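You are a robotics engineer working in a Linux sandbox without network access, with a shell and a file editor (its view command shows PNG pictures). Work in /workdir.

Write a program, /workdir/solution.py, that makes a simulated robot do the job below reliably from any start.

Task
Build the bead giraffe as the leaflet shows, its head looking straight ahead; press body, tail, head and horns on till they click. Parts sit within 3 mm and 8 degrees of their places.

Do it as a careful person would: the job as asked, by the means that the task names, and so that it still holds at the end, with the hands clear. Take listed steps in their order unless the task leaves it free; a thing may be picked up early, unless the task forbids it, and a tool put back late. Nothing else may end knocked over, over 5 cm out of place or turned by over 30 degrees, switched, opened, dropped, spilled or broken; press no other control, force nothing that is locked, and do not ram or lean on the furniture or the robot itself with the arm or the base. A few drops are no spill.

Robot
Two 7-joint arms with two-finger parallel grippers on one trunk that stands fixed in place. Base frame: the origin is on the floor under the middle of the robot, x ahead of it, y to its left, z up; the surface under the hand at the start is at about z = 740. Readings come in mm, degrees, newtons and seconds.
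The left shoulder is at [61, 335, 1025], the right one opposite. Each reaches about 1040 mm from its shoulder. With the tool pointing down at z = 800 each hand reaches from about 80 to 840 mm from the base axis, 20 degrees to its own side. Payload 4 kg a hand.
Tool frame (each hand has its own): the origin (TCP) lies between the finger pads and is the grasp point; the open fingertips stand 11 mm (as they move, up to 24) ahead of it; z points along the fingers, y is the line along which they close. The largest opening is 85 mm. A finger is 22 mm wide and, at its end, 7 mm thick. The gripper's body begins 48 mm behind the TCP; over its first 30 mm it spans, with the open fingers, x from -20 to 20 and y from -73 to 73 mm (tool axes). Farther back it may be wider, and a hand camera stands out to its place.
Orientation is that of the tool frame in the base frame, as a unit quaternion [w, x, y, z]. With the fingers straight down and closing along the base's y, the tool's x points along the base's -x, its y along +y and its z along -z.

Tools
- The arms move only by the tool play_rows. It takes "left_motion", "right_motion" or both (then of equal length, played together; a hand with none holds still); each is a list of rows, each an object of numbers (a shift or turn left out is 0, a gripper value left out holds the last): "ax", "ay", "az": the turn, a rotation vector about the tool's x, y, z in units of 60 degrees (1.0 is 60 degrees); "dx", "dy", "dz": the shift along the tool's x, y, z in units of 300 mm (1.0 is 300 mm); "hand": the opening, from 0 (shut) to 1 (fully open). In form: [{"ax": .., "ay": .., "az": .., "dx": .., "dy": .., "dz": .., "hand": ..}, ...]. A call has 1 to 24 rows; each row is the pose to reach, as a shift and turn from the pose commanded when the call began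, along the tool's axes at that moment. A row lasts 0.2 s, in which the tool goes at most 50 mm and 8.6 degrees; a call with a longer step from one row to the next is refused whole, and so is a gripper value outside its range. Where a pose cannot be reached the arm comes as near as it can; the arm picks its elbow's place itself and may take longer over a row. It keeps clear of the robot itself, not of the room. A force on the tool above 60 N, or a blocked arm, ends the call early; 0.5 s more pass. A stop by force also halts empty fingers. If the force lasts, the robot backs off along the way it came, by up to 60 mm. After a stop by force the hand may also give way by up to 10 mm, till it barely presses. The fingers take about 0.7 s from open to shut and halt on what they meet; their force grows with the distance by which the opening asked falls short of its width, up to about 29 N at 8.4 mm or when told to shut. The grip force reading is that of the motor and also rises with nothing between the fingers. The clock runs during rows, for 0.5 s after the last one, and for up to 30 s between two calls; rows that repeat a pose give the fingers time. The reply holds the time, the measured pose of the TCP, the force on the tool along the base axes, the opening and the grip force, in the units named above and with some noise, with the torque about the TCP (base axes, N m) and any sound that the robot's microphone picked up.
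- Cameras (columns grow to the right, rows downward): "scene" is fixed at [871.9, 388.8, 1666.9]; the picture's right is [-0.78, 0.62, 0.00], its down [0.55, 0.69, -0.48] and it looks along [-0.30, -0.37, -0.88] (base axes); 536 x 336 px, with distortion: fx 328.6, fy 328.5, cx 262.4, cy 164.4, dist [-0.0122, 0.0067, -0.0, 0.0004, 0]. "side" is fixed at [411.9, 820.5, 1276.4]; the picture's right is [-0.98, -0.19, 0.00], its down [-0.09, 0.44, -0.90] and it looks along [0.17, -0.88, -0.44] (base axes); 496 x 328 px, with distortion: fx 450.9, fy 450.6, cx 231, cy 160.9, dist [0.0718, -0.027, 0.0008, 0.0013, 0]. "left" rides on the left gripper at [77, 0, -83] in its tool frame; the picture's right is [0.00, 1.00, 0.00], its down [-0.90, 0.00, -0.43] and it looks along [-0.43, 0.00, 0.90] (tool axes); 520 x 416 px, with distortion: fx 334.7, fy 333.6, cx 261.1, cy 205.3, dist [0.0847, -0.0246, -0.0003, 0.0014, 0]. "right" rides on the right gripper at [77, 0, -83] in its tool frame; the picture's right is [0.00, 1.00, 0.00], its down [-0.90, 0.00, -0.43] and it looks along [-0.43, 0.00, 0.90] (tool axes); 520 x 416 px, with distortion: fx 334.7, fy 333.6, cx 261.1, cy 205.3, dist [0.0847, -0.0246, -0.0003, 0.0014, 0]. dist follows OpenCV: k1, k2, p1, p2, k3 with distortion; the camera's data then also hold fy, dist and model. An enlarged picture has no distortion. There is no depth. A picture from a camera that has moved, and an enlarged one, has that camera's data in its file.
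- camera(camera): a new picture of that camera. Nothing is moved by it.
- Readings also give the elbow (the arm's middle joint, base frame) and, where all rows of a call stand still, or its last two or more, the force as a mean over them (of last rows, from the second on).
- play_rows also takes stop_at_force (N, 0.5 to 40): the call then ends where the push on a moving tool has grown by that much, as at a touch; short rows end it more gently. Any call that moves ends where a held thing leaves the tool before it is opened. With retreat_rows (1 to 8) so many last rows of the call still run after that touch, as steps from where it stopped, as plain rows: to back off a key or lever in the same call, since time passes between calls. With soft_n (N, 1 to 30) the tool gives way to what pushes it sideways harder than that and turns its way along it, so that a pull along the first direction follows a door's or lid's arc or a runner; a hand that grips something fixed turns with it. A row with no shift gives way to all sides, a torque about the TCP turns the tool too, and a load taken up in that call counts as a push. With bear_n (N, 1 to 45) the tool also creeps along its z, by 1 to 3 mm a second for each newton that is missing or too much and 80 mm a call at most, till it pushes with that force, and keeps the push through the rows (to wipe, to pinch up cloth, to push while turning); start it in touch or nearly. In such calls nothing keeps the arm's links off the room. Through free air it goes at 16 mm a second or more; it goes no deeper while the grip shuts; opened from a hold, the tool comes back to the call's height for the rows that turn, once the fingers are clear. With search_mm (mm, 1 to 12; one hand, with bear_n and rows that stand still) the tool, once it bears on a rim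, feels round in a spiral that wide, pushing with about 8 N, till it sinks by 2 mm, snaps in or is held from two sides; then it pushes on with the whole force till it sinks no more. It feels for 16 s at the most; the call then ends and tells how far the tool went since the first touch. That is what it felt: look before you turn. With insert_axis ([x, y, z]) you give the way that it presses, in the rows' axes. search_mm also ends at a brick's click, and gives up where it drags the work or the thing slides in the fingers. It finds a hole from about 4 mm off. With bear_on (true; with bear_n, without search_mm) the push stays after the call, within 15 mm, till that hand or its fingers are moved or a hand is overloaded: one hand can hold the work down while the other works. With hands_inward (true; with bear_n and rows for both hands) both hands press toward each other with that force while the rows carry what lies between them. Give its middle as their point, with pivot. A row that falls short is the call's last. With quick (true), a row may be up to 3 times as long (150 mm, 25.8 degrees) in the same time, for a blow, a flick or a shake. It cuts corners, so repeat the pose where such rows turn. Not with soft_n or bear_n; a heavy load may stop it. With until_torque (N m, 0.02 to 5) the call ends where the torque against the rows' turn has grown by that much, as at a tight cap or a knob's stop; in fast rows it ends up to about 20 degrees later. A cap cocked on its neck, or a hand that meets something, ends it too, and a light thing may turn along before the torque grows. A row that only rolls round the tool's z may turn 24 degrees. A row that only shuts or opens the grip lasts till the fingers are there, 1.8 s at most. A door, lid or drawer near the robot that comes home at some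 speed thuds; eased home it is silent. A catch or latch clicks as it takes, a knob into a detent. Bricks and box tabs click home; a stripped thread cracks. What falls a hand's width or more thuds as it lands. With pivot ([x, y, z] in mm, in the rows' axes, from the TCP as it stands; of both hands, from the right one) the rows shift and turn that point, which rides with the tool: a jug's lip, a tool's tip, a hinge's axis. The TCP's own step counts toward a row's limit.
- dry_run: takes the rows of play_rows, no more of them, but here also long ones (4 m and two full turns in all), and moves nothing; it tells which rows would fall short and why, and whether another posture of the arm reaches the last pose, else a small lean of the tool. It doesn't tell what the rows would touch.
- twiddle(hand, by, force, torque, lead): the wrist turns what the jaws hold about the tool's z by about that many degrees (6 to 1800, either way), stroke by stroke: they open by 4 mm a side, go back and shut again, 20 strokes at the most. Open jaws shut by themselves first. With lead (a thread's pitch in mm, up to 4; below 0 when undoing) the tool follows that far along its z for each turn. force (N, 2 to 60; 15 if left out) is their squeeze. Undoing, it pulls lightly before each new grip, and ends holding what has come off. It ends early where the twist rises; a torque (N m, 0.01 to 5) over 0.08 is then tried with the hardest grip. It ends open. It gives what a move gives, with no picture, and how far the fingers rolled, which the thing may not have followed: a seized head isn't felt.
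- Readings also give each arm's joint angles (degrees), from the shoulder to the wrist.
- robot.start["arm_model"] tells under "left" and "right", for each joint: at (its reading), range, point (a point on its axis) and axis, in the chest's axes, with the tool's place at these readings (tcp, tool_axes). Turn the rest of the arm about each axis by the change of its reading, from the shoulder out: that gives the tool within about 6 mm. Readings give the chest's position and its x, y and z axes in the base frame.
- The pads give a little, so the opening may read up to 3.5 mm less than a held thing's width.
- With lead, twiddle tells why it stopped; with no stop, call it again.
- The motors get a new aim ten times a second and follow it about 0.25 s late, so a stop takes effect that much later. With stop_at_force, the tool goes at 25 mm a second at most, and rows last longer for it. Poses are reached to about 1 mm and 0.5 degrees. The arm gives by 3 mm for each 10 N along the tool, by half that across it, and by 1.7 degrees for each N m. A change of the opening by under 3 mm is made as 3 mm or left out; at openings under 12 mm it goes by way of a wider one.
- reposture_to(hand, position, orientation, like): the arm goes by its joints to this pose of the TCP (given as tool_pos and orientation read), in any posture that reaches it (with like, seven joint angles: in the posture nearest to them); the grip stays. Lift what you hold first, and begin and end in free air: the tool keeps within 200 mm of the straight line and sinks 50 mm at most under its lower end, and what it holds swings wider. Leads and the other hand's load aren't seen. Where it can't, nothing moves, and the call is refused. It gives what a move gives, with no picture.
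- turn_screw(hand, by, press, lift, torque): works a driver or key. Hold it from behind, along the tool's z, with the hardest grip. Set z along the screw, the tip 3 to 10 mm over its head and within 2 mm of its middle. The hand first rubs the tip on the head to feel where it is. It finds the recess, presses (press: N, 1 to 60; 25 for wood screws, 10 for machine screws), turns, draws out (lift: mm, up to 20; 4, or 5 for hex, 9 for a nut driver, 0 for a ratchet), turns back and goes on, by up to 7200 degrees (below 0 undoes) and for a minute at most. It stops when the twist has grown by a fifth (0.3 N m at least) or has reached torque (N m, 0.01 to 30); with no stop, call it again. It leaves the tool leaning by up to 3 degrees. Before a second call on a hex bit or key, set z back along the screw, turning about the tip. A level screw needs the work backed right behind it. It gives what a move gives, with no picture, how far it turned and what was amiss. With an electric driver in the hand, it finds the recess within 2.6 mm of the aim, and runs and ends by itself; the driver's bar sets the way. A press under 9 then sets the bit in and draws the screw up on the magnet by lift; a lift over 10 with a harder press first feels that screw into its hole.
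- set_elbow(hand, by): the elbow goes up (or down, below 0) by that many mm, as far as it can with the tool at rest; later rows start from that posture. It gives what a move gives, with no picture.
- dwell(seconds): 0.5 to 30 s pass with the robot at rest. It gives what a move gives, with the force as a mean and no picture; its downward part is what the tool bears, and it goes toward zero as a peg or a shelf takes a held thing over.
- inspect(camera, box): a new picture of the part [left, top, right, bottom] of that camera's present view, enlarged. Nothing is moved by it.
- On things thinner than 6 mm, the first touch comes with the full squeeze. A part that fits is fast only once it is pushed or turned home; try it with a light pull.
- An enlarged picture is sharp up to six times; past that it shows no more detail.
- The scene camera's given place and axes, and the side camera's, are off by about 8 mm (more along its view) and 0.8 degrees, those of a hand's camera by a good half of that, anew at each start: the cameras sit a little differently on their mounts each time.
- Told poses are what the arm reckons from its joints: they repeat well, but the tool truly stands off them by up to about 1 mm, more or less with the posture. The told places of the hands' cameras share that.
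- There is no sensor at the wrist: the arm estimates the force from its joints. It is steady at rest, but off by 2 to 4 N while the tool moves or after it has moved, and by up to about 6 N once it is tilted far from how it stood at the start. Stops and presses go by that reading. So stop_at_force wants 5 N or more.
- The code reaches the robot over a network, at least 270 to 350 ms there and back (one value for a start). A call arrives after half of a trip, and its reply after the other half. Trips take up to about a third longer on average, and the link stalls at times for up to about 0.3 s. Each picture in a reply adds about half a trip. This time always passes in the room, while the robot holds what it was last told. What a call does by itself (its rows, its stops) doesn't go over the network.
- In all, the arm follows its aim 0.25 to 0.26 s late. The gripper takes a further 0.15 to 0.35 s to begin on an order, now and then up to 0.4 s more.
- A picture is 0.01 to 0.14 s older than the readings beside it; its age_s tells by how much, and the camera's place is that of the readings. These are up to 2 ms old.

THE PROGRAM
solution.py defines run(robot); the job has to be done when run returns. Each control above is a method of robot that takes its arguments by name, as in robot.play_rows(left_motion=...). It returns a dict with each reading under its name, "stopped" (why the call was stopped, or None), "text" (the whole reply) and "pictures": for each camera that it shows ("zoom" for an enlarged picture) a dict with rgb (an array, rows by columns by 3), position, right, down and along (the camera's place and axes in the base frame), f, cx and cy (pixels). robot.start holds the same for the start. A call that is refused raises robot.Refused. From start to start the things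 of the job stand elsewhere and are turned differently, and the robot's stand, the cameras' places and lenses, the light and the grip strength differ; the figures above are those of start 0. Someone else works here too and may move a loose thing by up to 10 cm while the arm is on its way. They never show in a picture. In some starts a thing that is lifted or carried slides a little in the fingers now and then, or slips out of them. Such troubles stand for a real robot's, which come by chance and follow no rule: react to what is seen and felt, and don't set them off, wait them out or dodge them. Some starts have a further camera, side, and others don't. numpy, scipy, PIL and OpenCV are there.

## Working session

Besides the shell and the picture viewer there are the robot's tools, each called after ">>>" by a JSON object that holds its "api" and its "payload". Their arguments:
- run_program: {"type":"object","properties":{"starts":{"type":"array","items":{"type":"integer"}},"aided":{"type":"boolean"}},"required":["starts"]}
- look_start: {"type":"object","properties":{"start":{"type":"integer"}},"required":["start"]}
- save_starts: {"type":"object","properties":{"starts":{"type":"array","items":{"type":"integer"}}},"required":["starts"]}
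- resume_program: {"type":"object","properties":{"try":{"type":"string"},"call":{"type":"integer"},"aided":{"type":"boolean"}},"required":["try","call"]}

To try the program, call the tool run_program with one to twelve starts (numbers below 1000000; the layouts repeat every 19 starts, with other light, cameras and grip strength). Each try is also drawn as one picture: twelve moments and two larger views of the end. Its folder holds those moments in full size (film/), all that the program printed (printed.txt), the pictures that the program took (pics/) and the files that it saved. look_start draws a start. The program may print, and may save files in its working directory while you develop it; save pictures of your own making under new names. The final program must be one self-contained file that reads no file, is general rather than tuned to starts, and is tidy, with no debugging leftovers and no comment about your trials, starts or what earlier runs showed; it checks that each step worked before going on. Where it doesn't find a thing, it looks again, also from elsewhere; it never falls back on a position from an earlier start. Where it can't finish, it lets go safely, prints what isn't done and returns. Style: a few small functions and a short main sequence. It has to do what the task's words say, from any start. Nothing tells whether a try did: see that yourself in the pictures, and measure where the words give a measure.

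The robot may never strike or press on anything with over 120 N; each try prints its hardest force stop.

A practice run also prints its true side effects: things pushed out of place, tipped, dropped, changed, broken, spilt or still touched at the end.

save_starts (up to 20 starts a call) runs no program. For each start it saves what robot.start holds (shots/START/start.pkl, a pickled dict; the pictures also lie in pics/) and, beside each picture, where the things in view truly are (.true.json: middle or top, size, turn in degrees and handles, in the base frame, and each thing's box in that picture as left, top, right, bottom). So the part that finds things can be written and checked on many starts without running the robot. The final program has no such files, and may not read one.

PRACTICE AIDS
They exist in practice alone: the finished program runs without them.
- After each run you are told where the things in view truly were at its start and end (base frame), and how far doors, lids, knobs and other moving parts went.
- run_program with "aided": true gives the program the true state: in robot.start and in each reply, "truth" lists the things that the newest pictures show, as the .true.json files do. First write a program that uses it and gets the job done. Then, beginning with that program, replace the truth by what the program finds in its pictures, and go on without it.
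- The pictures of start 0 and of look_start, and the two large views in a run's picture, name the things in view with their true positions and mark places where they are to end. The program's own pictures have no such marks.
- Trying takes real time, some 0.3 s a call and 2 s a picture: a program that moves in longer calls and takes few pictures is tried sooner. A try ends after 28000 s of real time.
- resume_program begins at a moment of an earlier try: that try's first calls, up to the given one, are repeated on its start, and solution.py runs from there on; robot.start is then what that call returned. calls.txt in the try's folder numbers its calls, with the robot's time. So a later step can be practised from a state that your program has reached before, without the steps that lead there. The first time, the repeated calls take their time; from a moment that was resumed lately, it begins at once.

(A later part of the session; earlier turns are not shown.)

```bash
cd /workdir && cat src/70_plan* src/80_skills*
```

```text
# ---------------------------------------------------------------- choosing grasps

# A step puts a part's origin at a seat on the base. The part first meets its mates, the rod tips
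# or the hole, when it is higher by entry. Parts that click are pressed at a point of their own.
Step = namedtuple('Step', 'kind seat mates entry press', defaults=(None,))
HEAD_SEAT = np.subtract(NECK_ROD, NECK_SOCKET)
STEPS = [
    *(Step('hoof', (x, y, 20), [(x, y, 94)], 74) for x, y in LEG_RODS),
    *(Step('leg', (x, y, 36), [(x, y, 94)], 58) for x, y in LEG_RODS),
    Step('body', (0, 0, 81), [(x, y, 94) for x, y in LEG_RODS], 13, (-5, 0, 36)),
    Step('tail', (*TAIL_HOLE, 117), [(*TAIL_HOLE, 117)], PIN, (0, 0, 28.7)),
    *(Step(kind, (*NECK_ROD, 117 + 16 * i), [(*NECK_ROD, 226)], 109 - 16 * i) for i, kind in enumerate(('orange', 'yellow') * 3)),
    Step('head', (*HEAD_SEAT, 213), [(*NECK_ROD, 226)], 13, (*NECK_SOCKET, 28)),
    *(Step('horn', (*HEAD_SEAT + xy, 241), [(*HEAD_SEAT + xy, 241)], PIN, (0, 0, 22.8)) for xy in HORN_HOLES),
]
HEAD = STEPS[-3]

# Where a part can be pinched: the middle, the line of closing, the width there, and how little it is liked.
PINCHES = {
    'base': [((33, 0, 45), Y, 44, 0), ((-33, 0, 45), Y, 34, 0)],
    'block': [((x, 0, 10), Y, 40, abs(x) / 50) for x in (-44, -22, 0, 22, 44)],
    'hoof': [((0, 0, 8), Y, 21, 0), ((0, 0, 11), Y, 21, 0.4), ((0, 0, 13), Y, 21, 1), ((0, 0, 8), Z, 16, 1)],
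    'leg': [((0, 0, 30), Y, 18, 0), ((0, 0, 21), Y, 18, 0.2), ((0, 0, 38), Y, 18, 0.3), ((0, 0, 22.5), Z, 45, 1)],
    'orange': [((0, 0, 8), Y, 24, 0), ((0, 0, 11), Y, 24, 0.4), ((0, 0, 13), Y, 24, 1), ((0, 0, 8), Z, 16, 1)],
    'body': [((-15, 0, 20), Y, 54, 0), ((-28, 0, 20), Y, 54, 0.4), ((-10, 0, 18), Z, 36, 0)]
            + [((*NECK_ROD, z), X, 6, z / 35 - 1) for z in (52, 66, 85, 110)],
    'head': [((-4, 0, 15), Y, 35.4, 0), ((8, 0, 15), Y, 35.4, 0.4), ((0, 0, 14), Z, 28, 0)],
    'horn': [((0, 0, 16), Y, 12.2, 0), ((0, 0, 6.7), Z, 32, 1)],
    'tail': [((0, 0, 19.7), Y, 20, 0), ((0, 0, 9.7), Z, 38, 1)],
}
PINCHES['yellow'] = PINCHES['orange']

# How a part is set down: upright if that can be done, else on a side from which it can be raised.
STANCES = {'base': [0 * X], 'block': [0 * X], 'body': [0 * X, 90 * X, -90 * X], 'head': [0 * X, 90 * Y], 'horn': [90 * Y], 'tail': [78 * Y],
           **dict.fromkeys(BEADS, [0 * X, 90 * Y])}
SPINS = np.array([pose(R=turn(heading * Z)) for heading in ROUND])
PLAY, HOVER = 7, 55

Grip = namedtuple('Grip', 'pose width')
Move = namedtuple('Move', 'cost arm part grip take put')


def grips(kind):
    """The hand's poses in a part's frame, their widths and their costs."""
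    found = []
    for middle, across, width, cost in PINCHES[kind]:
        start = np.c_[np.cross(across, -Z), across, -Z] if across is not Z else np.c_[Y, Z, X]
        spins = [0] if kind in SMALL else [0, 180]
        pitches = [0] if kind in SMALL and across is Z else range(-180, 180, 10)
        for spin, pitch, aside, (depth, shallow) in itertools.product(spins, pitches, (0, -6, 6), ((8, 0), (4.5, 0.1), (2.8, 0.8))):
            T = pose(middle, start @ turn(spin * Z) @ turn(pitch * Y)) @ pose((aside, 0, depth - fingertip(width)))
            found.append((T, width, cost + shallow + abs(aside) / 25))
    return map(np.array, zip(*found))


def spins_of(part):
    return SPINS if part.kind in SMALL else SPINS[:1]


def likenesses(part):
    """The poses in which a part looks as it does; those of a round part begin with a level y axis."""
    if part.kind not in SMALL:
        return part.pose[None]
    spins = part.pose @ pose(R=turn(np.degrees(np.arctan2(part.pose[2, 1], part.pose[2, 0])) * Z)) @ SPINS
    flip = pose(2 * part.bulk.middle, turn(180 * X))
    return np.concatenate([spins, spins @ flip]) if part.kind in BEADS else spins


def effort(world, arm, poses, widths):
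    """What hand poses cost the arm; infinite where it cannot take them or the fingertips would meet the table."""
    lean = angle(poses[..., :3, 2], -Z)
    cost = arm.strain(poses) + arm.strain(poses + pose(45 * Z) - pose()) + np.where(lean < 100, 0.3 * (lean / 45) ** 2, np.inf)
    for tried in arm.tried:
        cost += 1.5 * (np.abs(poses - tried)[..., :3, :].reshape(*cost.shape, 12) @ np.tile((1, 1, 1, 0.02), 3) < 1.2)
    free = np.isfinite(cost)
    widths = np.broadcast_to(widths, cost.shape)[free]
    for x, y in itertools.product((-11, 11), (-1, 1)):
        corner = np.stack([np.full(len(widths), x), y * (widths / 2 + 9), fingertip(widths), np.ones(len(widths))], -1)
        corner = (poses[free] @ corner[..., None])[:, :3, 0]
        cost[free] += np.where(corner[:, 2] > floor_under(corner, world.supports[:1]) + 1.2, 0, np.inf)
    return cost


def crowding(world, poses, width, things):
    """What nearness to things costs for hands that go through rows of poses."""
    points = hand_skin(width + PLAY)
    gaps = clearance(poses, points, things + world.furniture[2:], 8).reshape(len(poses), -1).min(1)
    floors = clearance(poses[:, 0], points, world.furniture[:2], 2)
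    return np.where((gaps > 0.5) & (floors > 0.8), 2 * ramp(gaps, 8, 0) ** 2, np.inf)


def way_in(poses):
    """The poses through which a hand takes or leaves a thing on the table."""
    return np.stack([poses, poses @ pose(-25 * Z), poses @ pose(-HOVER * Z), poses + pose(30 * Z) - pose()], 1)


def way_on(world, step, poses):
    """The poses through which a hand puts a part on, given those in which the part would be home."""
    heights = (0 if step.press else step.entry - 14, step.entry, step.entry + 25)
    return np.stack([poses + pose(height * world.giraffe.pose[:3, 2]) - pose() for height in heights], 1)


def ranked(costs, poses, further, count=24):
    """The best poses with their costs, once the further cost of the most promising ones is added."""
    order = [i for i in np.argsort(costs)[:count] if np.isfinite(costs[i])]
    totals = costs[order] + further(poses[order]) if order else []
    return sorted(((total, poses[i]) for total, i in zip(totals, order) if np.isfinite(total)), key=lambda pair: pair[0])


def cheapest(world, part, placings, liking=lambda arm, poses: 0):
    """The best move that takes a part up and puts it down in one of the ways that placings ranks."""
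    poses, widths, costs = grips(part.kind)
    others, alone = [thing for thing in world.things() if thing is not part], [part.at(pose())]
    takes = likenesses(part)[:, None] @ poses
    best = Move(np.inf, *[None] * 5)
    for arm in sorted(world.arms, key=lambda arm: np.linalg.norm(arm.shoulder - part.centre)):
        efforts = effort(world, arm, takes, widths) + costs + liking(arm, poses)
        for i in np.argsort(efforts.min(0)):
            if efforts[:, i].min() >= best.cost:
                break
            grip = Grip(poses[i], widths[i])
            if clearance(grip.pose, hand_skin(grip.width + 3), alone, 2)[0] < 0.3:
                continue
            puts = placings(arm, grip, best.cost - efforts[:, i].min())
            found = puts and ranked(efforts[:, i], takes[:, i], lambda T: crowding(world, way_in(T), grip.width, others))
            if found and found[0][0] + puts[0][0] < best.cost:
                best = Move(found[0][0] + puts[0][0], arm, part, grip, found[0][1], puts[0][1])
    return best


def mountings(world, arm, step, part, grip, budget=np.inf):
    """The hand's poses in which a part, gripped so, would be home."""
    poses = world.giraffe.pose @ pose(step.seat) @ spins_of(part) @ grip.pose
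    others = [thing for thing in world.things() if thing is not part]
    costs = effort(world, arm, poses + pose(step.entry * Z) - pose(), grip.width)
    return ranked(np.where(costs < budget, costs, np.inf), poses,
                  lambda T: crowding(world, way_on(world, step, T), grip.width, others))


def plan_mount(world, step, part):
    def poor_view(arm, poses):
        slant = angle(apply(poses, arm.mount[None, :3, 3])[:, 0], Z)
        return 3 * ramp(slant, 30, 15) + 3 * ramp(slant, 60, 90)

    return cheapest(world, part, lambda arm, grip, budget: mountings(world, arm, step, part, grip, budget), poor_view)


def places_for(world, part, model):
    """Spots and headings at which a part might be set down, and how little they are liked."""
    if part.kind == 'block':
        steps = [(x, y, 0) for x in range(-36, 37, 6) for y in range(-36, 37, 6) if np.hypot(x, y) < 37]
        return np.array([shifted(part.pose, step) for step in steps]), np.linalg.norm(steps, axis=1) / 200
    spots = np.stack(np.meshgrid(np.arange(380, 740, 20.0), np.arange(-400, 401, 20.0), TABLE), -1).reshape(-1, 3)
    spots[:, 2] = floor_under(spots, world.supports[:1])
    headings = SPINS[:1] if part.kind in BEADS and model.pose[2, 2] > 0.9 else SPINS
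    poses = (np.array([pose(spot) for spot in spots])[:, None] @ headings).reshape(-1, 4, 4)
    moved_by = np.linalg.norm(poses[:, :3, 3] - part.centre, axis=1)
    if part.kind == 'base':
        return poses, moved_by / 60 + angle(poses[:, :3, 0], part.pose[:3, 0]) / 45
    if part.kind in PEGS:
        moved_by += 600 * ramp(np.abs(poses[:, 1, 3]), 100, 400)  # both arms should reach it
    return poses, moved_by / 400 + ramp(poses[:, 0, 3], 560, 760) + (1 + (poses[:, :3, :3] @ model.pose[:3, 2])[:, 0]) / 4


def free_places(world, part, stance):
    """Poses in which a part can be set down on a level floor with room around it, and their costs."""
    model = resting(part, turn(stance))
    poses, costs = places_for(world, part, model)
    keep = np.argsort(costs)[:4000]
    poses, costs = poses[keep], costs[keep]
    rim = apply(poses, model.skin(25)[:, :3] * (1, 1, 0) + 6 * unit(model.skin(25)[:, :3] * (1, 1, 0)))
    level = (np.abs(floor_under(rim, world.supports[:1]) - poses[:, 2:3, 3]) < 2).all(1)
    level &= world.furniture[0].distance(rim - 70 * Z).max(1) < -40
    poses, costs = poses[level] @ shifted(model.pose, 1.5 * Z), costs[level]
    others = [thing for thing in world.things() if thing is not part] + world.furniture[2:]
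    gaps = clearance(poses, part.at(pose()).skin(12 if part.kind == 'block' else 22), others, 45)
    costs = costs + np.where(gaps > 8, 2 * ramp(gaps, 45, 5) ** 2, np.inf)
    keep = np.argsort(costs)[:60]
    return poses[keep], costs[keep]


def plan_shift(world, part):
    """The best move that sets a part down at a free place, as nearly upright as can be."""
    others = [thing for thing in world.things() if thing is not part]
    for stance in STANCES[part.kind]:
        places, costs = free_places(world, part, stance)
        goals = (places[:, None] @ spins_of(part)).reshape(-1, 4, 4)
        costs = np.repeat(costs, len(goals) // max(len(costs), 1))

        def placings(arm, grip, budget):
            totals = costs + effort(world, arm, goals @ grip.pose, grip.width)
            return ranked(np.where(totals < budget, totals, np.inf), goals @ grip.pose,
                          lambda T: crowding(world, way_in(T), grip.width, others), 8)

        move = cheapest(world, part, placings)
        if move.arm:
            return move


# ---------------------------------------------------------------- handling parts

ON_TABLE = (8, 8, 0.02, 0.02, 0.02, 15)
NUDGES = [(0, 0), (0, 0), (0.8, 0), (-0.8, 0), (0, 0.9), (0, -0.9), (1.6, 0), (-1.6, 0)]


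def span(thing):
    return 2 * np.linalg.norm(thing.corners() - thing.centre, axis=1).max()


def pick(world, move):
    """Checks from close by where the part is, grips it and lifts it."""
    arm, grip = world.use(move.arm), move.grip
    part, around = move.part.at(move.take @ inverse(grip.pose)), world.around(move.part)
    room = clearance(move.take, hand_skin(grip.width + PLAY), around, 9)[0]
    arm.spread(grip.width + PLAY + 2 * max(room - 4, 0))
    arm.tried.append(move.take)
    if not arm.travel(move.take @ pose(-HOVER * Z), [move.take]):
        raise Trouble(f'there is no way to the {part.kind}', look=False)
    view = arm.zoom(part.centre, span(part) + 25)
    seen = fit(part, [view], (6, 4, *FINE), ON_TABLE, others=[view.fingers, *around])
    if match(seen, [view], around) < 0.35 or np.linalg.norm(seen.centre - part.centre) > 6:
        raise Trouble(f'the {part.kind} is not where it was', None if part.kind == 'base' else part.centre)
    take = seen.pose @ grip.pose
    arm.glide(take @ pose(-24 * Z))
    if arm.feel(take, 8, 4) > 2.5:
        arm.glide(take @ pose(-HOVER * Z))
        raise Trouble(f'the fingers met something near the {part.kind}', part.centre)
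    arm.grip(0)
    if not -5 < arm.opening - grip.width < 3:
        arm.grip(grip.width + PLAY + 4)
        arm.glide(take @ pose(-HOVER * Z))
        raise Trouble(f'the {part.kind} was missed', part.centre)
    miss = (inverse(arm.pose) @ take)[:3, 3] * (1, 0, 1)
    arm.load, arm.source, arm.width = part.at(pose(miss) @ inverse(grip.pose)), take, arm.opening
    world.remove(move.part)
    arm.glide(shifted(take, 25 * Z), 10)


def let_go(arm):
    arm.load = None
    arm.grip(arm.opening + PLAY + 3)


def set_down(world, arm, put):
    """Lowers the held part at a pose of the hand until it stands, and leaves it there."""
    if not arm.travel(shifted(put, 25 * Z), [put]):
        arm.tried.append(put)
        raise Trouble(f'there is no way to set the {arm.load.kind} down', look=False)
    arm.glide(shifted(put, 14 * Z), 10)
    arm.feel(shifted(put, -2.5 * Z), 6, 1.5)
    part = arm.held(arm.pose)
    arm.glide(arm.pose)
    let_go(arm)
    world.add(part)
    arm.glide(arm.aim @ pose(-HOVER * Z), 15)


def shift(world, move):
    pick(world, move)
    set_down(world, move.arm, move.put)


def seating(world, arm, step, near):
    """The hand's pose near a given one in which the held part would be home."""
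    goal = world.giraffe.pose @ pose(step.seat)
    if arm.load.kind in SMALL:
        held = (near @ arm.load.pose)[:3, :3]
        goal[:3, :3] = turn(swing(held[:, 2], goal[:3, 2])) @ held
    return goal @ inverse(arm.load.pose)


def raised(world, T, height):
    return shifted(T, height * world.giraffe.pose[:3, 2])


def lookout(world, arm, step, home):
    """A pose above the seat from which the camera sees the part's mates past part and fingers."""
    mates = apply(world.giraffe.pose, step.mates)
    points = np.concatenate([mates + 6 * axis for axis in (X, Y, -X, -Y, 0 * Z)])
    away = unit((mates.mean(0) - point(home, arm.mount[:3, 3])) * (1, 1, 0))
    poses = [shifted(raised(world, home, step.entry + up), back * away)
             for up, back in sorted(itertools.product((22, 32, 45), (0, 12, 25, 40, 60, 80)), key=sum)]
    poses = [T for T in poses if np.isfinite(arm.strain(T)) and clearance(T, arm.skin(), world.obstacles())[0] > 5] or poses
    return max(poses, key=lambda T: in_sight(points, point(T, arm.mount[:3, 3]), [arm.held(T), arm.fingers(T)]).sum())


def sight_load(world, arm, step):
    """Measures how the part lies in the fingers; its height counts as known unless it has clearly slid."""
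    held = arm.held(arm.pose)
    view = arm.zoom(held.centre, span(held) + 22)
    across = arm.pose[:3, 1]
    axes, hiding = np.c_[np.cross(across, Z), across, Z], [view.fingers, world.giraffe]
    slid = fit(held, [view], (*COARSE, 2), (0.7, 0.5, 3, 1, 5, 1), axes, hiding)
    start = slid if abs(slid.centre[2] - held.centre[2]) > 2.5 else held.at(shifted(slid.pose, held.centre - slid.centre))
    held = fit(start, [view], (4, *FINE), (1, 1, 0.02, 0.7, 2, 0.7), axes, hiding, [-PIN * Z] if step.kind in PEGS else None)
    if match(held, [view]) < DOUBTFUL:
        raise Trouble(f'the {held.kind} has slid in the fingers', arm.source[:3, 3])
    arm.load = held.at(inverse(arm.pose) @ held.pose)


def sight_giraffe(world, arm, focus):
    """Measures where the giraffe is, most closely near some of its points."""
    places = apply(world.giraffe.pose, focus)
    wide = arm.zoom(places.mean(0) - 25 * Z, 170)
    hiding = [wide.fingers] + ([arm.held(arm.pose)] if arm.load else [])
    giraffe = fit(world.giraffe, [wide], COARSE + FINE[:3], (8, 8, 0.02, 0.02, 0.02, 2), others=hiding + world.around(world.giraffe))
    if match(giraffe, [wide], hiding) < DOUBTFUL:
        raise Trouble('the giraffe is not where it was')
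    near = arm.zoom(apply(giraffe.pose, focus).mean(0), 50 + np.ptp(places, axis=0).max())
    world.giraffe = fit(giraffe, [near], FINE, (2, 2, 0.02, 0.02, 0.02, 0.5), others=hiding, focus=focus)


def engage(world, arm, step):
    """Lowers the held part onto its rods or into its hole; returns the hand's pose for the part being home."""
    for _, home in mountings(world, arm, step, arm.load, Grip(inverse(arm.load.pose), arm.opening + 2))[:4]:
        if arm.travel(lookout(world, arm, step, home), [raised(world, home, step.entry - 9)]):
            break
        arm.tried.append(raised(world, home, step.entry))
    else:
        raise Trouble(f'there is no way to bring the {step.kind} to its place', look=False)
    for along, across in NUDGES:
        sight_load(world, arm, step)
        sight_giraffe(world, arm, step.mates)
        home = seating(world, arm, step, home)
        aim = shifted(home, along * unit(np.cross(home[:3, 1], Z)) + across * home[:3, 1])
        rim = raised(world, aim, step.entry)[2, 3]
        arm.glide(raised(world, aim, step.entry + 20), 15)
        arm.glide(raised(world, aim, step.entry + 5), 8)
        arm.feel(raised(world, aim, step.entry - 8), 6, 1)
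        early = arm.pose[2, 3] - rim
        if step.kind == 'head' and early < 0.3:  # its socket is snug from the mouth on
            arm.push(22, aim[2, 3])
        log('depth', step.kind, (along, across), round(-early, 1), round(rim - arm.pose[2, 3], 1))
        if arm.pose[2, 3] < rim - 4:
            return aim
        arm.load = arm.load.at(shifted(arm.load.pose, -0.9 * (early + 0.3) * aim[2, :3]))
        arm.glide(raised(world, aim, step.entry + 20), 10)
        arm.glide(lookout(world, arm, step, seating(world, arm, step, home)), 15)
    raise Trouble(f'the {step.kind} would not go on', arm.source[:3, 3])


def lowest_release(world, arm, step, home):
    """How far above its seat a bead has to be let go for the hand to stay clear."""
    heights = np.arange(step.entry - 8, 0.5, -2.0)
    gaps = clearance([raised(world, home, height) for height in heights], hand_skin(arm.opening + PLAY + 3), world.obstacles(), 5)
    return heights[max(np.minimum.accumulate(gaps > 2).sum() - 1, 0)]


def mount(world, step, move):
    """Fetches a part, puts it on as far as it goes easily, and lets go of it."""
    arm, world.clicked = move.arm, False
    pick(world, move)
    home = engage(world, arm, step)
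    if not step.press:
        arm.feel(raised(world, home, lowest_release(world, arm, step, home)), 12, 5)
    elif step.kind != 'head':
        arm.feel(home, 10, 2)
    arm.glide(arm.pose)
    let_go(arm)
    world.record(world.built + [step])
    arm.glide(raised(world, home, step.entry + 25), 15)


def press(world, arm, step):
    """Presses a part home with the shut fingertips."""
    top = point(world.giraffe.pose, np.add(step.seat, step.press))
    poses = np.array([pose(top, arm.leaning(spin, lean, top)) @ pose(-fingertip(0) * Z) for spin in ROUND for lean in (0, 8, 16)])
    gaps = clearance(poses + pose(6 * Z) - pose(), hand_skin(0, pads=False), world.obstacles(), 20)
    costs = effort(world, arm, poses, 0) + angle(poses[:, :3, 2], -Z) / 10 + 3 * ramp(gaps, 20, 0) ** 2
    arm.spread(0)
    for touch in poses[np.argsort(costs)[:6]]:
        if arm.travel(shifted(touch, 30 * Z), [touch]):
            break
    else:
        raise Trouble(f'there is no way to press the {step.kind}')
    sight_giraffe(world, arm, [np.add(step.seat, step.press)])
    touch = shifted(touch, point(world.giraffe.pose, np.add(step.seat, step.press)) - top)
    arm.glide(shifted(touch, 13 * Z), 8)
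    arm.feel(shifted(touch, -4 * Z), 6, 1)
    log('touch', arm.pose[:3, 3] - touch[:3, 3])
    arm.push(48, touch[2, 3] - 3)
    log('touch', arm.pose[:3, 3] - touch[:3, 3], arm.read('contact_force'))
    arm.glide(shifted(touch, 30 * Z), 10)


def viewpoints(arm, part, rest):
    """Poses from which the hand's camera sees a part past the rest of the giraffe, the best first."""
    def cost(T):
        eye = point(T, arm.mount[:3, 3])
        return arm.strain(T) + abs(angle(eye - part.centre, Z) - 40) / 100 - in_sight(part.skin()[:, :3], eye, [rest]).mean()

    frames = [arm.leaning(spin, lean, part.centre) for spin in range(0, 360, 45) for lean in (0, 20, 40)]
    return sorted((arm.viewpoint(R, part.centre, 230, 12) for R in frames), key=cost)


def in_place(world, arm, step):
    """Whether the camera finds a step's part at its seat, from where it is or from elsewhere."""
    rest = world.model([other for other in world.built if other is not step])
    part = Thing(step.kind, rest.pose @ pose(step.seat))

    def seen():
        view = arm.zoom(part.centre, span(part) + 30)
        found = fit(part, [view], (5, 4, *FINE), (1.5, 1.5, 0.5, 0.3, 0.3, 1), others=[view.fingers, rest])
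        return match(found, [view], [rest]) > 0.35

    places = iter(viewpoints(arm, part, rest))
    return seen() or any(arm.visit(places) and seen() for _ in range(3))


def head_turn(world):
    """By how many degrees the head looks aside."""
    body, seat = world.model(STEPS[:STEPS.index(HEAD)]), pose(HEAD.seat)
    head = Thing('head', body.pose @ seat)
    views = world.orbit(world.busy, head.centre - 60 * Z, 200, 290, [(20, 14, 0), (110, 14, 0), (200, 14, 0)])
    body = fit(body, views, COARSE + FINE, ON_TABLE, others=[head])
    head = fit(head.at(body.pose @ seat), views, COARSE + FINE, (2, 2, 1, 0.1, 0.1, 15), others=[body])
    log('HEAD', len(views), match(body, views, [head]), match(head, views), inverse(body.pose @ seat)[:3] @ head.pose[:, 3], turn_of((inverse(body.pose) @ head.pose)[:3, :3]))
    for view in views: overlay(view, [body, head])
    if len(views) < 2 or match(head, views) < LIKELY:
        raise Trouble('the head was not seen well')
    return turn_of((inverse(body.pose) @ head.pose)[:3, :3])[2]
```

```bash
cd /workdir && cat src/40_vision* src/60_world*
```

```text
# ---------------------------------------------------------------- pictures and fitting

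COARSE, FINE = (9, 9, 6, 4, 3), (3, 2, 1.5, 1, 1)


def camera_pose(picture):
    axes = np.stack([picture['right'], picture['down'], picture['along']], 1)
    return pose(picture['position'], Rotation.from_matrix(axes).as_matrix())


def ramp(x, zero, one):
    return np.clip((x - zero) / (one - zero), 0, 1)


def colour_channels(image):
    """How well each pixel fits each of the colours."""
    hue, sat, value = cv2.split(cv2.cvtColor(image + 2, cv2.COLOR_RGB2HSV))
    hue = (hue + 60) % 360 - 60
    dim = ramp(value, 62, 38)
    warm = ramp(sat - 0.08 * dim, 0.25, 0.52) * ramp(hue, -15, -5) * ramp(hue - 8 * dim, 75, 58)
    channels = [warm,
                warm * ramp(hue, 33, 41) * ramp(sat, 0.4, 0.7),
                warm * np.maximum(ramp(hue, 40, 33), dim),
                warm * ramp(hue, 26, 32),
                ramp(sat, 0.3, 0.6) * ramp(hue, 62, 80) * ramp(hue, 140, 125),
                ramp(sat, 0.2, 0.08) * ramp(value, 25, 50),
                ramp(sat, 0.08, 0.2) * ramp(hue, 80, 100) * ramp(hue, 190, 170),
                np.log(260 / value) / 5]
    return [(255 * np.clip(c, 0, 1)).astype(np.uint8) for c in channels]


def white_of(views):
    """The colour cast and gain of a camera, taken from the grey mat and the white leaflets."""
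    pixels = np.concatenate([view.rgb[::6, ::6].reshape(-1, 3) for view in views])
    shades = np.log(pixels[pixels.min(1) > 30].astype(float))
    tints = shades - shades.mean(1, keepdims=True)
    pale = tints[np.linalg.norm(tints, axis=1) < 0.4]
    cast = np.median(pale[pale[:, 1] < np.percentile(pale[:, 1], 25)], 0)
    for _ in range(15):
        weights = np.exp(-((tints - cast) ** 2).sum(1) / 0.003)
        cast = np.average(tints, 0, weights)
    return np.exp(np.average(shades, 0, weights)) / 140


class View:
    def __init__(self, picture, arm):
        self.arm, self.rgb, self.told = arm, picture['rgb'], camera_pose(picture)
        self.f, self.centre = picture['f'], np.array([picture['cx'], picture['cy']])
        self.size = np.array(self.rgb.shape[1::-1])
        self.fingers = arm.fingers(arm.pose)
        self.develop()

    def develop(self):
        self.channels = colour_channels(cv2.GaussianBlur(self.rgb * np.float32(1 / self.arm.white), (0, 0), 0.7))
        return self

    @property
    def pose(self):
        return shifted(self.told @ self.arm.correction, self.arm.offset)

    def project(self, points):
        T = self.pose
        q = (points - T[:3, 3]) @ T[:3, :3]
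        return q[..., :2] / np.maximum(q[..., 2:], 1) * self.f + self.centre, q

    def sees(self, pixels, border=3):
        return ((pixels > border) & (pixels < self.size - 1 - border)).all(-1)

    def cover(self, things):
        """Mask of the pixels that these things fill."""
        mask = np.zeros(self.size[::-1], np.uint8)
        for thing in things:
            for solid in thing.solids:
                pixels = self.project(apply(thing.pose, solid.points))[0]
                cv2.fillConvexPoly(mask, cv2.convexHull(np.clip(pixels, -9999, 9999).astype(np.int32)), 1)
        return cv2.dilate(mask, np.ones((5, 5)))

    def ground(self, image, corner, cell, shape):
        """An image of this view laid flat on a level grid, whose rows run along x."""
        lens = np.array([[self.f, 0, self.centre[0]], [0, self.f, self.centre[1]], [0, 0, 1]])
        H = lens @ self.pose[:3, :3].T @ np.c_[cell * Y, cell * X, corner - self.pose[:3, 3]]
        return cv2.warpPerspective(image, H, tuple(shape[::-1]), flags=cv2.INTER_LINEAR | cv2.WARP_INVERSE_MAP)


def sample(image, pixels, normals, offsets):
    where = (pixels[:, None] + normals[:, None] * offsets[..., None]).astype(np.float32)
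    return cv2.remap(image, where, None, cv2.INTER_LINEAR, borderMode=cv2.BORDER_REPLICATE).astype(np.float32)


def find_edges(view, colour, pixels, normals, reach, rough, sharp):
    """How far out along each normal a thing of this colour ends, and how clearly."""
    offsets, rows = np.arange(-13, 14) * max(reach / 10, 0.6), np.arange(len(pixels))
    profile = cv2.blur(sample(view.channels[colour], pixels, normals, offsets), (3, 1)) / (30 if colour == DARK else 255)
    clarity = np.maximum(profile[:, 1:-5] - profile[:, 5:-1], 0)
    if colour != DARK and not rough:
        shades = cv2.blur(np.log(sample(view.rgb, pixels, normals, offsets) + 20), (3, 1))
        contrast = ramp(np.linalg.norm(shades[:, 1:-5] - shades[:, 5:-1], axis=2), 0.15, 0.8)
        clarity = 0.7 * clarity + 0.4 * contrast * profile[:, 1:-5]
    best = np.argmax(clarity * (1 - 0.3 * np.linspace(-1, 1, 21) ** 2), 1)
    peak = np.maximum(clarity - 0.7 * clarity[rows, best, None], 0) * (np.abs(np.arange(21) - best[:, None]) < 3) + 1e-9
    offsets = peak @ offsets[3:-3] / peak.sum(1)
    if sharp:
        near = offsets[:, None] + np.arange(-6, 7) * 0.5
        colours = sample(view.rgb, pixels, normals, near)
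        peak = ((colours[:, 2:] - colours[:, :-2]) ** 2).sum(2) ** 2 * np.sqrt(np.hanning(13)[1:-1]) + 1e-9
        offsets = (peak * near[:, 1:-1]).sum(1) / peak.sum(1)
    return offsets, ramp(clarity[rows, best], 0.15, 0.85)


Edges = namedtuple('Edges', 'place outward offset strength weight solid colour')


def outline(view, solid, T, reach):
    """Points around a solid's silhouette, with the distance to the edge that the picture shows."""
    corners, camera = apply(T, solid.points), view.pose
    facing = solid.normal is None or angle(T[:3, :3] @ solid.normal, camera[:3, 3] - corners[0]) < 70
    pixels, q = view.project(corners)
    scale = view.f / q[:, 2].mean()
    a = cv2.convexHull(pixels.astype(np.float32), returnPoints=False)[:, 0]
    b = np.r_[a[1:], a[0]]
    sides = pixels[b] - pixels[a]
    lengths = np.hypot(*sides.T) + 1e-9
    ends = np.cumsum(lengths)
    n = int(np.clip(ends[-1] / scale / 1.5, 16, 120))
    along = (np.arange(n) + 0.5) * ends[-1] / n
    k = np.searchsorted(ends, along)
    places = corners[b[k]] + (corners[a[k]] - corners[b[k]]) * ((ends[k] - along) / lengths[k])[:, None]
    pixels, q = view.project(places)
    normals = sides[k, ::-1] * [1, -1] / lengths[k, None]
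    pixels += normals * solid.fur * scale
    offsets, strength = find_edges(view, solid.colour, pixels, normals, reach * scale, reach > 3, reach <= 1.5)
    outward = np.c_[normals, -(normals * q[:, :2]).sum(1) / q[:, 2]] @ camera[:3, :3].T
    weight = solid.weight * facing * view.sees(pixels) * (q[:, 2] > 30)
    return Edges(places, outward, offsets * q[:, 2] / view.f, strength, weight, np.full(n, solid), np.full(n, solid.colour))


def join(edges):
    return Edges(*map(np.concatenate, zip(*edges)))


def unhidden(edges, view, things):
    """The edges, with no weight where the things hide them and little where they back them in a like colour."""
    eye, weight = view.pose[:3, 3], edges.weight.copy()
    sight = edges.place + 0.6 * edges.outward - eye
    depth, backed = np.linalg.norm(sight, axis=1), np.zeros(len(weight), bool)
    for solid, entry in entries(things, eye, unit(sight)):
        met = np.isfinite(entry) & (edges.solid != solid)
        weight[met & (entry < depth - 2.5)] = 0
        if solid.colour <= WOOD:
            backed |= met & (edges.colour <= WOOD) & ((edges.colour == WARM) | ((edges.colour == RED) == (solid.colour == RED)))
    return edges._replace(weight=weight * np.where(backed, 0.2, 1))


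def edges_of(thing, view, reach, others=()):
    """The outlines of a thing's solids and marks in a view."""
    solids = [solid for solid in thing.shape if solid.weight and (solid.normal is None or reach < 10)]
    return unhidden(join([outline(view, solid, thing.pose, reach) for solid in solids]), view, [thing, *others])


def motion(edges, centre, R=np.eye(3)):
    """How the edges move with a shift along, and a turn about, the axes R at a centre."""
    return np.c_[edges.outward @ R, np.radians(np.cross(edges.place - centre, edges.outward) @ R)]


def solve(J, edges, reach, spread, gone=0):
    """The robust step that brings the outline onto the edges; spread is what is expected before looking."""
    step, prior = np.zeros(J.shape[1]), 1 / np.square(spread)
    for _ in range(3):
        w = edges.weight * edges.strength / (1 + ((edges.offset - J @ step) / (0.3 * reach)) ** 2)
        step = np.linalg.solve(J.T @ (J * w[:, None]) + np.diag(prior), J.T @ (w * edges.offset) - prior * gone)
    return step


def moved(T, step, centre, R=np.eye(3)):
    rotation = turn(R @ step[3:])
    return pose(centre + R @ step[:3] - rotation @ centre, rotation) @ T


def fit(thing, views, reaches, spread=(10, 10, 10, 20, 20, 20), R=np.eye(3), others=(), focus=None):
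    """The thing, moved to where the views show it.

    Spread limits its shift and turn along the axes R, and edges near the points of focus count most.
    """
    gone = np.zeros(6)
    for reach in reaches if views else ():
        edges = join([edges_of(thing, view, reach, others) for view in views])
        centre = thing.centre if focus is None else apply(thing.pose, focus).mean(0)
        if focus is not None:
            away = np.linalg.norm(edges.place[:, None] - apply(thing.pose, focus), axis=2).min(1)
            edges = edges._replace(weight=edges.weight * 3 / (1 + (away / 20) ** 2) ** 2)
        step = solve(motion(edges, centre, R), edges, reach, spread, gone)
        thing, gone = thing.at(moved(thing.pose, step, centre, R)), gone + step
    return thing


def match(thing, views, others=()):
    """The share of a thing's outline that the views confirm, leaving out what others cover."""
    found, visible, whole = 0.0, 0.0, 1e-9
    for view in views:
        own = edges_of(thing, view, 1.5)
        edges = unhidden(own, view, [view.fingers, *others])
        J = edges.outward @ view.pose[:3, :2]
        miss = edges.offset - J @ solve(J, edges, 3, (0.6, 0.6))
        found += edges.weight @ (edges.strength / (1 + (miss / 0.7) ** 2))
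        visible, whole = visible + edges.weight.sum(), whole + own.weight.sum()
    return found / max(visible, whole / 2)


def best_views(views, place, count):
    """Views that show a place, from directions that differ as much as can be."""
    left = [view for view in views if view.sees(view.project(place)[0], 20)]
    left.sort(key=lambda view: np.linalg.norm(view.pose[:3, 3] - place) / view.f)
    chosen = left[:1]
    while len(chosen) < min(count, len(left)):
        chosen.append(max((view for view in left if view not in chosen),
                          key=lambda view: min(angle(view.pose[:3, 3] - place, c.pose[:3, 3] - place) for c in chosen)))
    return chosen


def calibrate(arm, base, views, floors):
    """Finds how the hand's camera truly sits, from views of the base; returns the base."""
    for reach in (12, 12, *COARSE, *FINE, 1):
        base = settle(base, floors, 20) if reach < 5 else base
        found = [edges_of(base, view, reach) for view in views]
        edges = join(found)
        J = np.concatenate([-motion(e, view.pose[:3, 3], view.pose[:3, :3]) for e, view in zip(found, views)])
        gone = np.r_[np.zeros(6), arm.correction[:3, 3], turn_of(arm.correction[:3, :3])]
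        step = solve(np.c_[motion(edges, base.centre), J], edges, reach, [10, 10, 0.02, 5, 5, 5] + [5] * 3 + [0.6] * 3, gone)
        base = base.at(moved(base.pose, step[:6], base.centre))
        arm.correction = arm.correction @ pose(step[6:9], turn(step[9:]))
    return settle(base, floors)


# ---------------------------------------------------------------- the table and what is on it

STOCK = Counter(body=1, block=1, head=1, hoof=4, leg=4, orange=3, yellow=3, horn=2, tail=1)
SURVEY = [(330, 400, 10), (520, 400, 10), (680, 400, 10), (660, 120, 10), (520, 120, 10), (330, 120, 10),
          (420, 200, 190), (570, 200, 190), (720, 200, 190)]
TILES = [(0, 0, 325, 260), (195, 0, 520, 260)]
BASE_VIEWS = [(200, 28, 0), (290, 0, 0), (200, 0, 0), (110, 0, 0), (110, 28, 0), (20, 0, 15), (20, 28, -10)]
SURE, LIKELY, DOUBTFUL = 0.6, 0.4, 0.25


class World:
    def __init__(self, robot):
        self.arms = [Arm(robot, self, side) for side in ('left', 'right')]
        self.furniture = [Thing('unseen', pose(), [box((150, -700, 600), (1200, 700, TABLE + 150))]),
                          Thing('unseen', pose((800, 0, TABLE), turn(-55 * Y)), [box((0, -700, -300), (450, 700, 0))])]
        self.giraffe, self.built, self.loose = None, [], []
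        self.busy, self.calibrated = self.arms[0], False
        self.clicked = False  # whether the part that was put on last has been heard to click
        self.fixed = {'base'}  # what is not moved out of the way; the block may be, but only once

    @property
    def supports(self):
        return [self.furniture[1]] + [self.giraffe] * (self.giraffe is not None)

    def things(self):
        return self.loose + [self.giraffe] * (self.giraffe is not None)

    def obstacles(self):
        return self.furniture + self.things()

    def around(self, thing):
        return [other for other in self.things() if other is not thing and other.distance(thing.centre) < 150]

    def missing(self):
        return STOCK - Counter(thing.kind for thing in self.loose + self.built)

    def remove(self, thing):
        if thing is self.giraffe:
            self.giraffe = None
        else:
            self.loose.remove(thing)

    def add(self, thing):
        if thing.kind == 'base':
            self.giraffe = settle(thing, self.supports[:1], 8)
        else:
            self.loose.append(settle(thing, self.supports, 8))
            self.fixed |= {thing.kind} & {'block'}

    def model(self, steps):
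        """The giraffe as it is after these steps."""
        parts = [solid.shifted(step.seat) for step in steps for solid in SHAPES[step.kind]]
        return Thing('base', self.giraffe.pose, SHAPES['base'] + parts)

    def record(self, steps):
        self.built, self.giraffe = steps, self.model(steps)

    def use(self, arm):
        """Gets an arm ready, and the other one out of its way."""
        self.arms[arm is self.arms[0]].park()
        if arm.wound():
            arm.park()
        self.busy = arm
        return arm

    # -- taking pictures

    def survey(self, arm):
        """Pictures of the arm's side of the table."""
        views, side = [], self.use(arm).outward[1]
        for x, y, spin in SURVEY:
            places = [np.array([x, y * side, z]) for z in (1000, 1060)]
            if arm.visit(pose(p, arm.leaning(spin * side, lean + 18 * (x > 700), p)) for p in places for lean in range(0, 40, 6)):
                views += [arm.picture(tile) for tile in TILES]
        return views

    def orbit(self, arm, place, size, reach, angles):
        """Pictures of a place, one for each spin, lean and angle aside that the arm can take."""
        side = self.use(arm).outward[1]
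        return [arm.zoom(place, size) for spin, lean, aside in angles
                if arm.visit(arm.viewpoint(arm.leaning(spin * side, tilt, place), place, far, 12, aside)
                             for far in (reach, reach + 70) for tilt in range(lean, 50, 7))]

    def look_over(self):
        """Calibrates the hand cameras and finds furniture, base and parts."""
        views = []
        for arm in self.arms:
            arm.correction = np.eye(4)
            own = self.survey(arm)
            arm.white = white_of(own)
            views += [view.develop() for view in own]
        base, furniture, places = find_base(views, SHAPES['base']), find_furniture(views), []
        for arm in self.arms:
            close = self.orbit(arm, base.centre + 37 * Z, 150, 270, BASE_VIEWS)
            base = calibrate(arm, base, close, furniture[1:2]) if len(close) > 2 else None
            if not base or match(base, close) < LIKELY:
                raise Trouble('the base was not seen well')
            places.append(base.centre)
        if np.linalg.norm(places[0] - places[1]) > 6:
            raise Trouble('the base has moved')
        for arm, place in zip(self.arms, places):
            arm.offset = np.mean(places, 0) - place
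            arm.aim = shifted(arm.aim, arm.offset)
        self.furniture, self.giraffe = find_furniture(views), base.at(shifted(base.pose, arm.offset))
        self.calibrated = True
        self.take_stock(views)

    def look_again(self):
        """Finds the giraffe and the loose parts anew."""
        views = [view for arm in self.arms for view in self.survey(arm)]
        guesses = [find_base(views, SHAPES['base'])] if self.giraffe is None else [self.giraffe, find_base(views, self.giraffe.shape)]
        found = max((recognise([guess], views, [], self.supports[:1]) for guess in guesses), key=lambda thing: thing.score)
        if found.score < DOUBTFUL:
            raise Trouble('the giraffe is not in sight')
        self.giraffe = settle(found, self.supports[:1])
        self.take_stock(views)

    def look_at_giraffe(self):
        views = self.orbit(self.busy, self.giraffe.centre + 37 * Z, 170, 270, BASE_VIEWS[2::2])
        found = recognise([self.giraffe], views, self.loose, self.supports[:1])
        if found.score < LIKELY:
            raise Trouble('the base is not where it was')
        self.giraffe = settle(found, self.supports[:1])

    def look_closer(self, place, size=130):
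        place = np.r_[place[:2], MAT + 10]
        arm = min(self.arms, key=lambda arm: np.linalg.norm(arm.shoulder - place))
        views = self.orbit(arm, place, size, 170 + size / 2, [(10, 20, 0), (70, 0, -15), (190, 0, 0), (250, 15, 15)])
        self.interpret(views, place[:2] + [[-0.6 * size], [0.6 * size]])

    # -- making sense of them

    def footprints(self, views, area):
        near = [thing for thing in self.things() if np.abs(thing.centre[:2] - area.mean(0)).max() < np.ptp(area, axis=0).max() / 2 + 150]
        return Footprints(views, area, near, self.supports, self.furniture)

    def adopt(self, guesses, views, least):
        """Adds the best of the guesses to the loose things, if the views confirm it and its place is free."""
        thing = recognise(guesses, views, self.things(), self.supports)
        if thing and thing.score > least and all(other.distance(thing.centre) > 2 for other in self.obstacles()):
            self.loose.append(settle(thing, self.supports))

    def interpret(self, views, area):
        """Checks the known things in an area against new views, and looks for further ones."""
        for thing in list(self.loose):
            if (np.clip(thing.centre[:2], *area) == thing.centre[:2]).all() and len(best_views(views, thing.centre, 3)) > 2:
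                self.loose.remove(thing)
                self.adopt([thing], views, SURE if thing.kind in SMALL else LIKELY)
        for kind in ('body', 'block', 'head'):
            if self.missing()[kind]:
                self.adopt(self.footprints(views, area).guesses([kind], area.mean(0), np.inf), views, LIKELY)
        for spot in self.footprints(views, area).spots():
            prints = self.footprints(best_views(views, spot, 9), spot[:2] + [[-48], [48]])
            self.adopt(prints.guesses(SMALL, spot, 14), views, LIKELY)

    def take_stock(self, views):
        """Interprets a survey, and looks closer at doubtful things and, while parts are missing, at unexplained spots."""
        self.interpret(views, AREA)
        for thing in list(self.loose):
            if thing in self.loose and thing.kind in SMALL and thing.score < SURE:
                self.look_closer(thing.centre)
        visited = [np.zeros(3)]
        while self.missing() and len(visited) < 12:
            spots = [spot for spot in self.footprints(views, AREA).spots() if np.linalg.norm(visited - spot, axis=1).min() > 30]
            if not spots:
                break
            visited.append(spots[0])
            self.look_closer(spots[0])
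```

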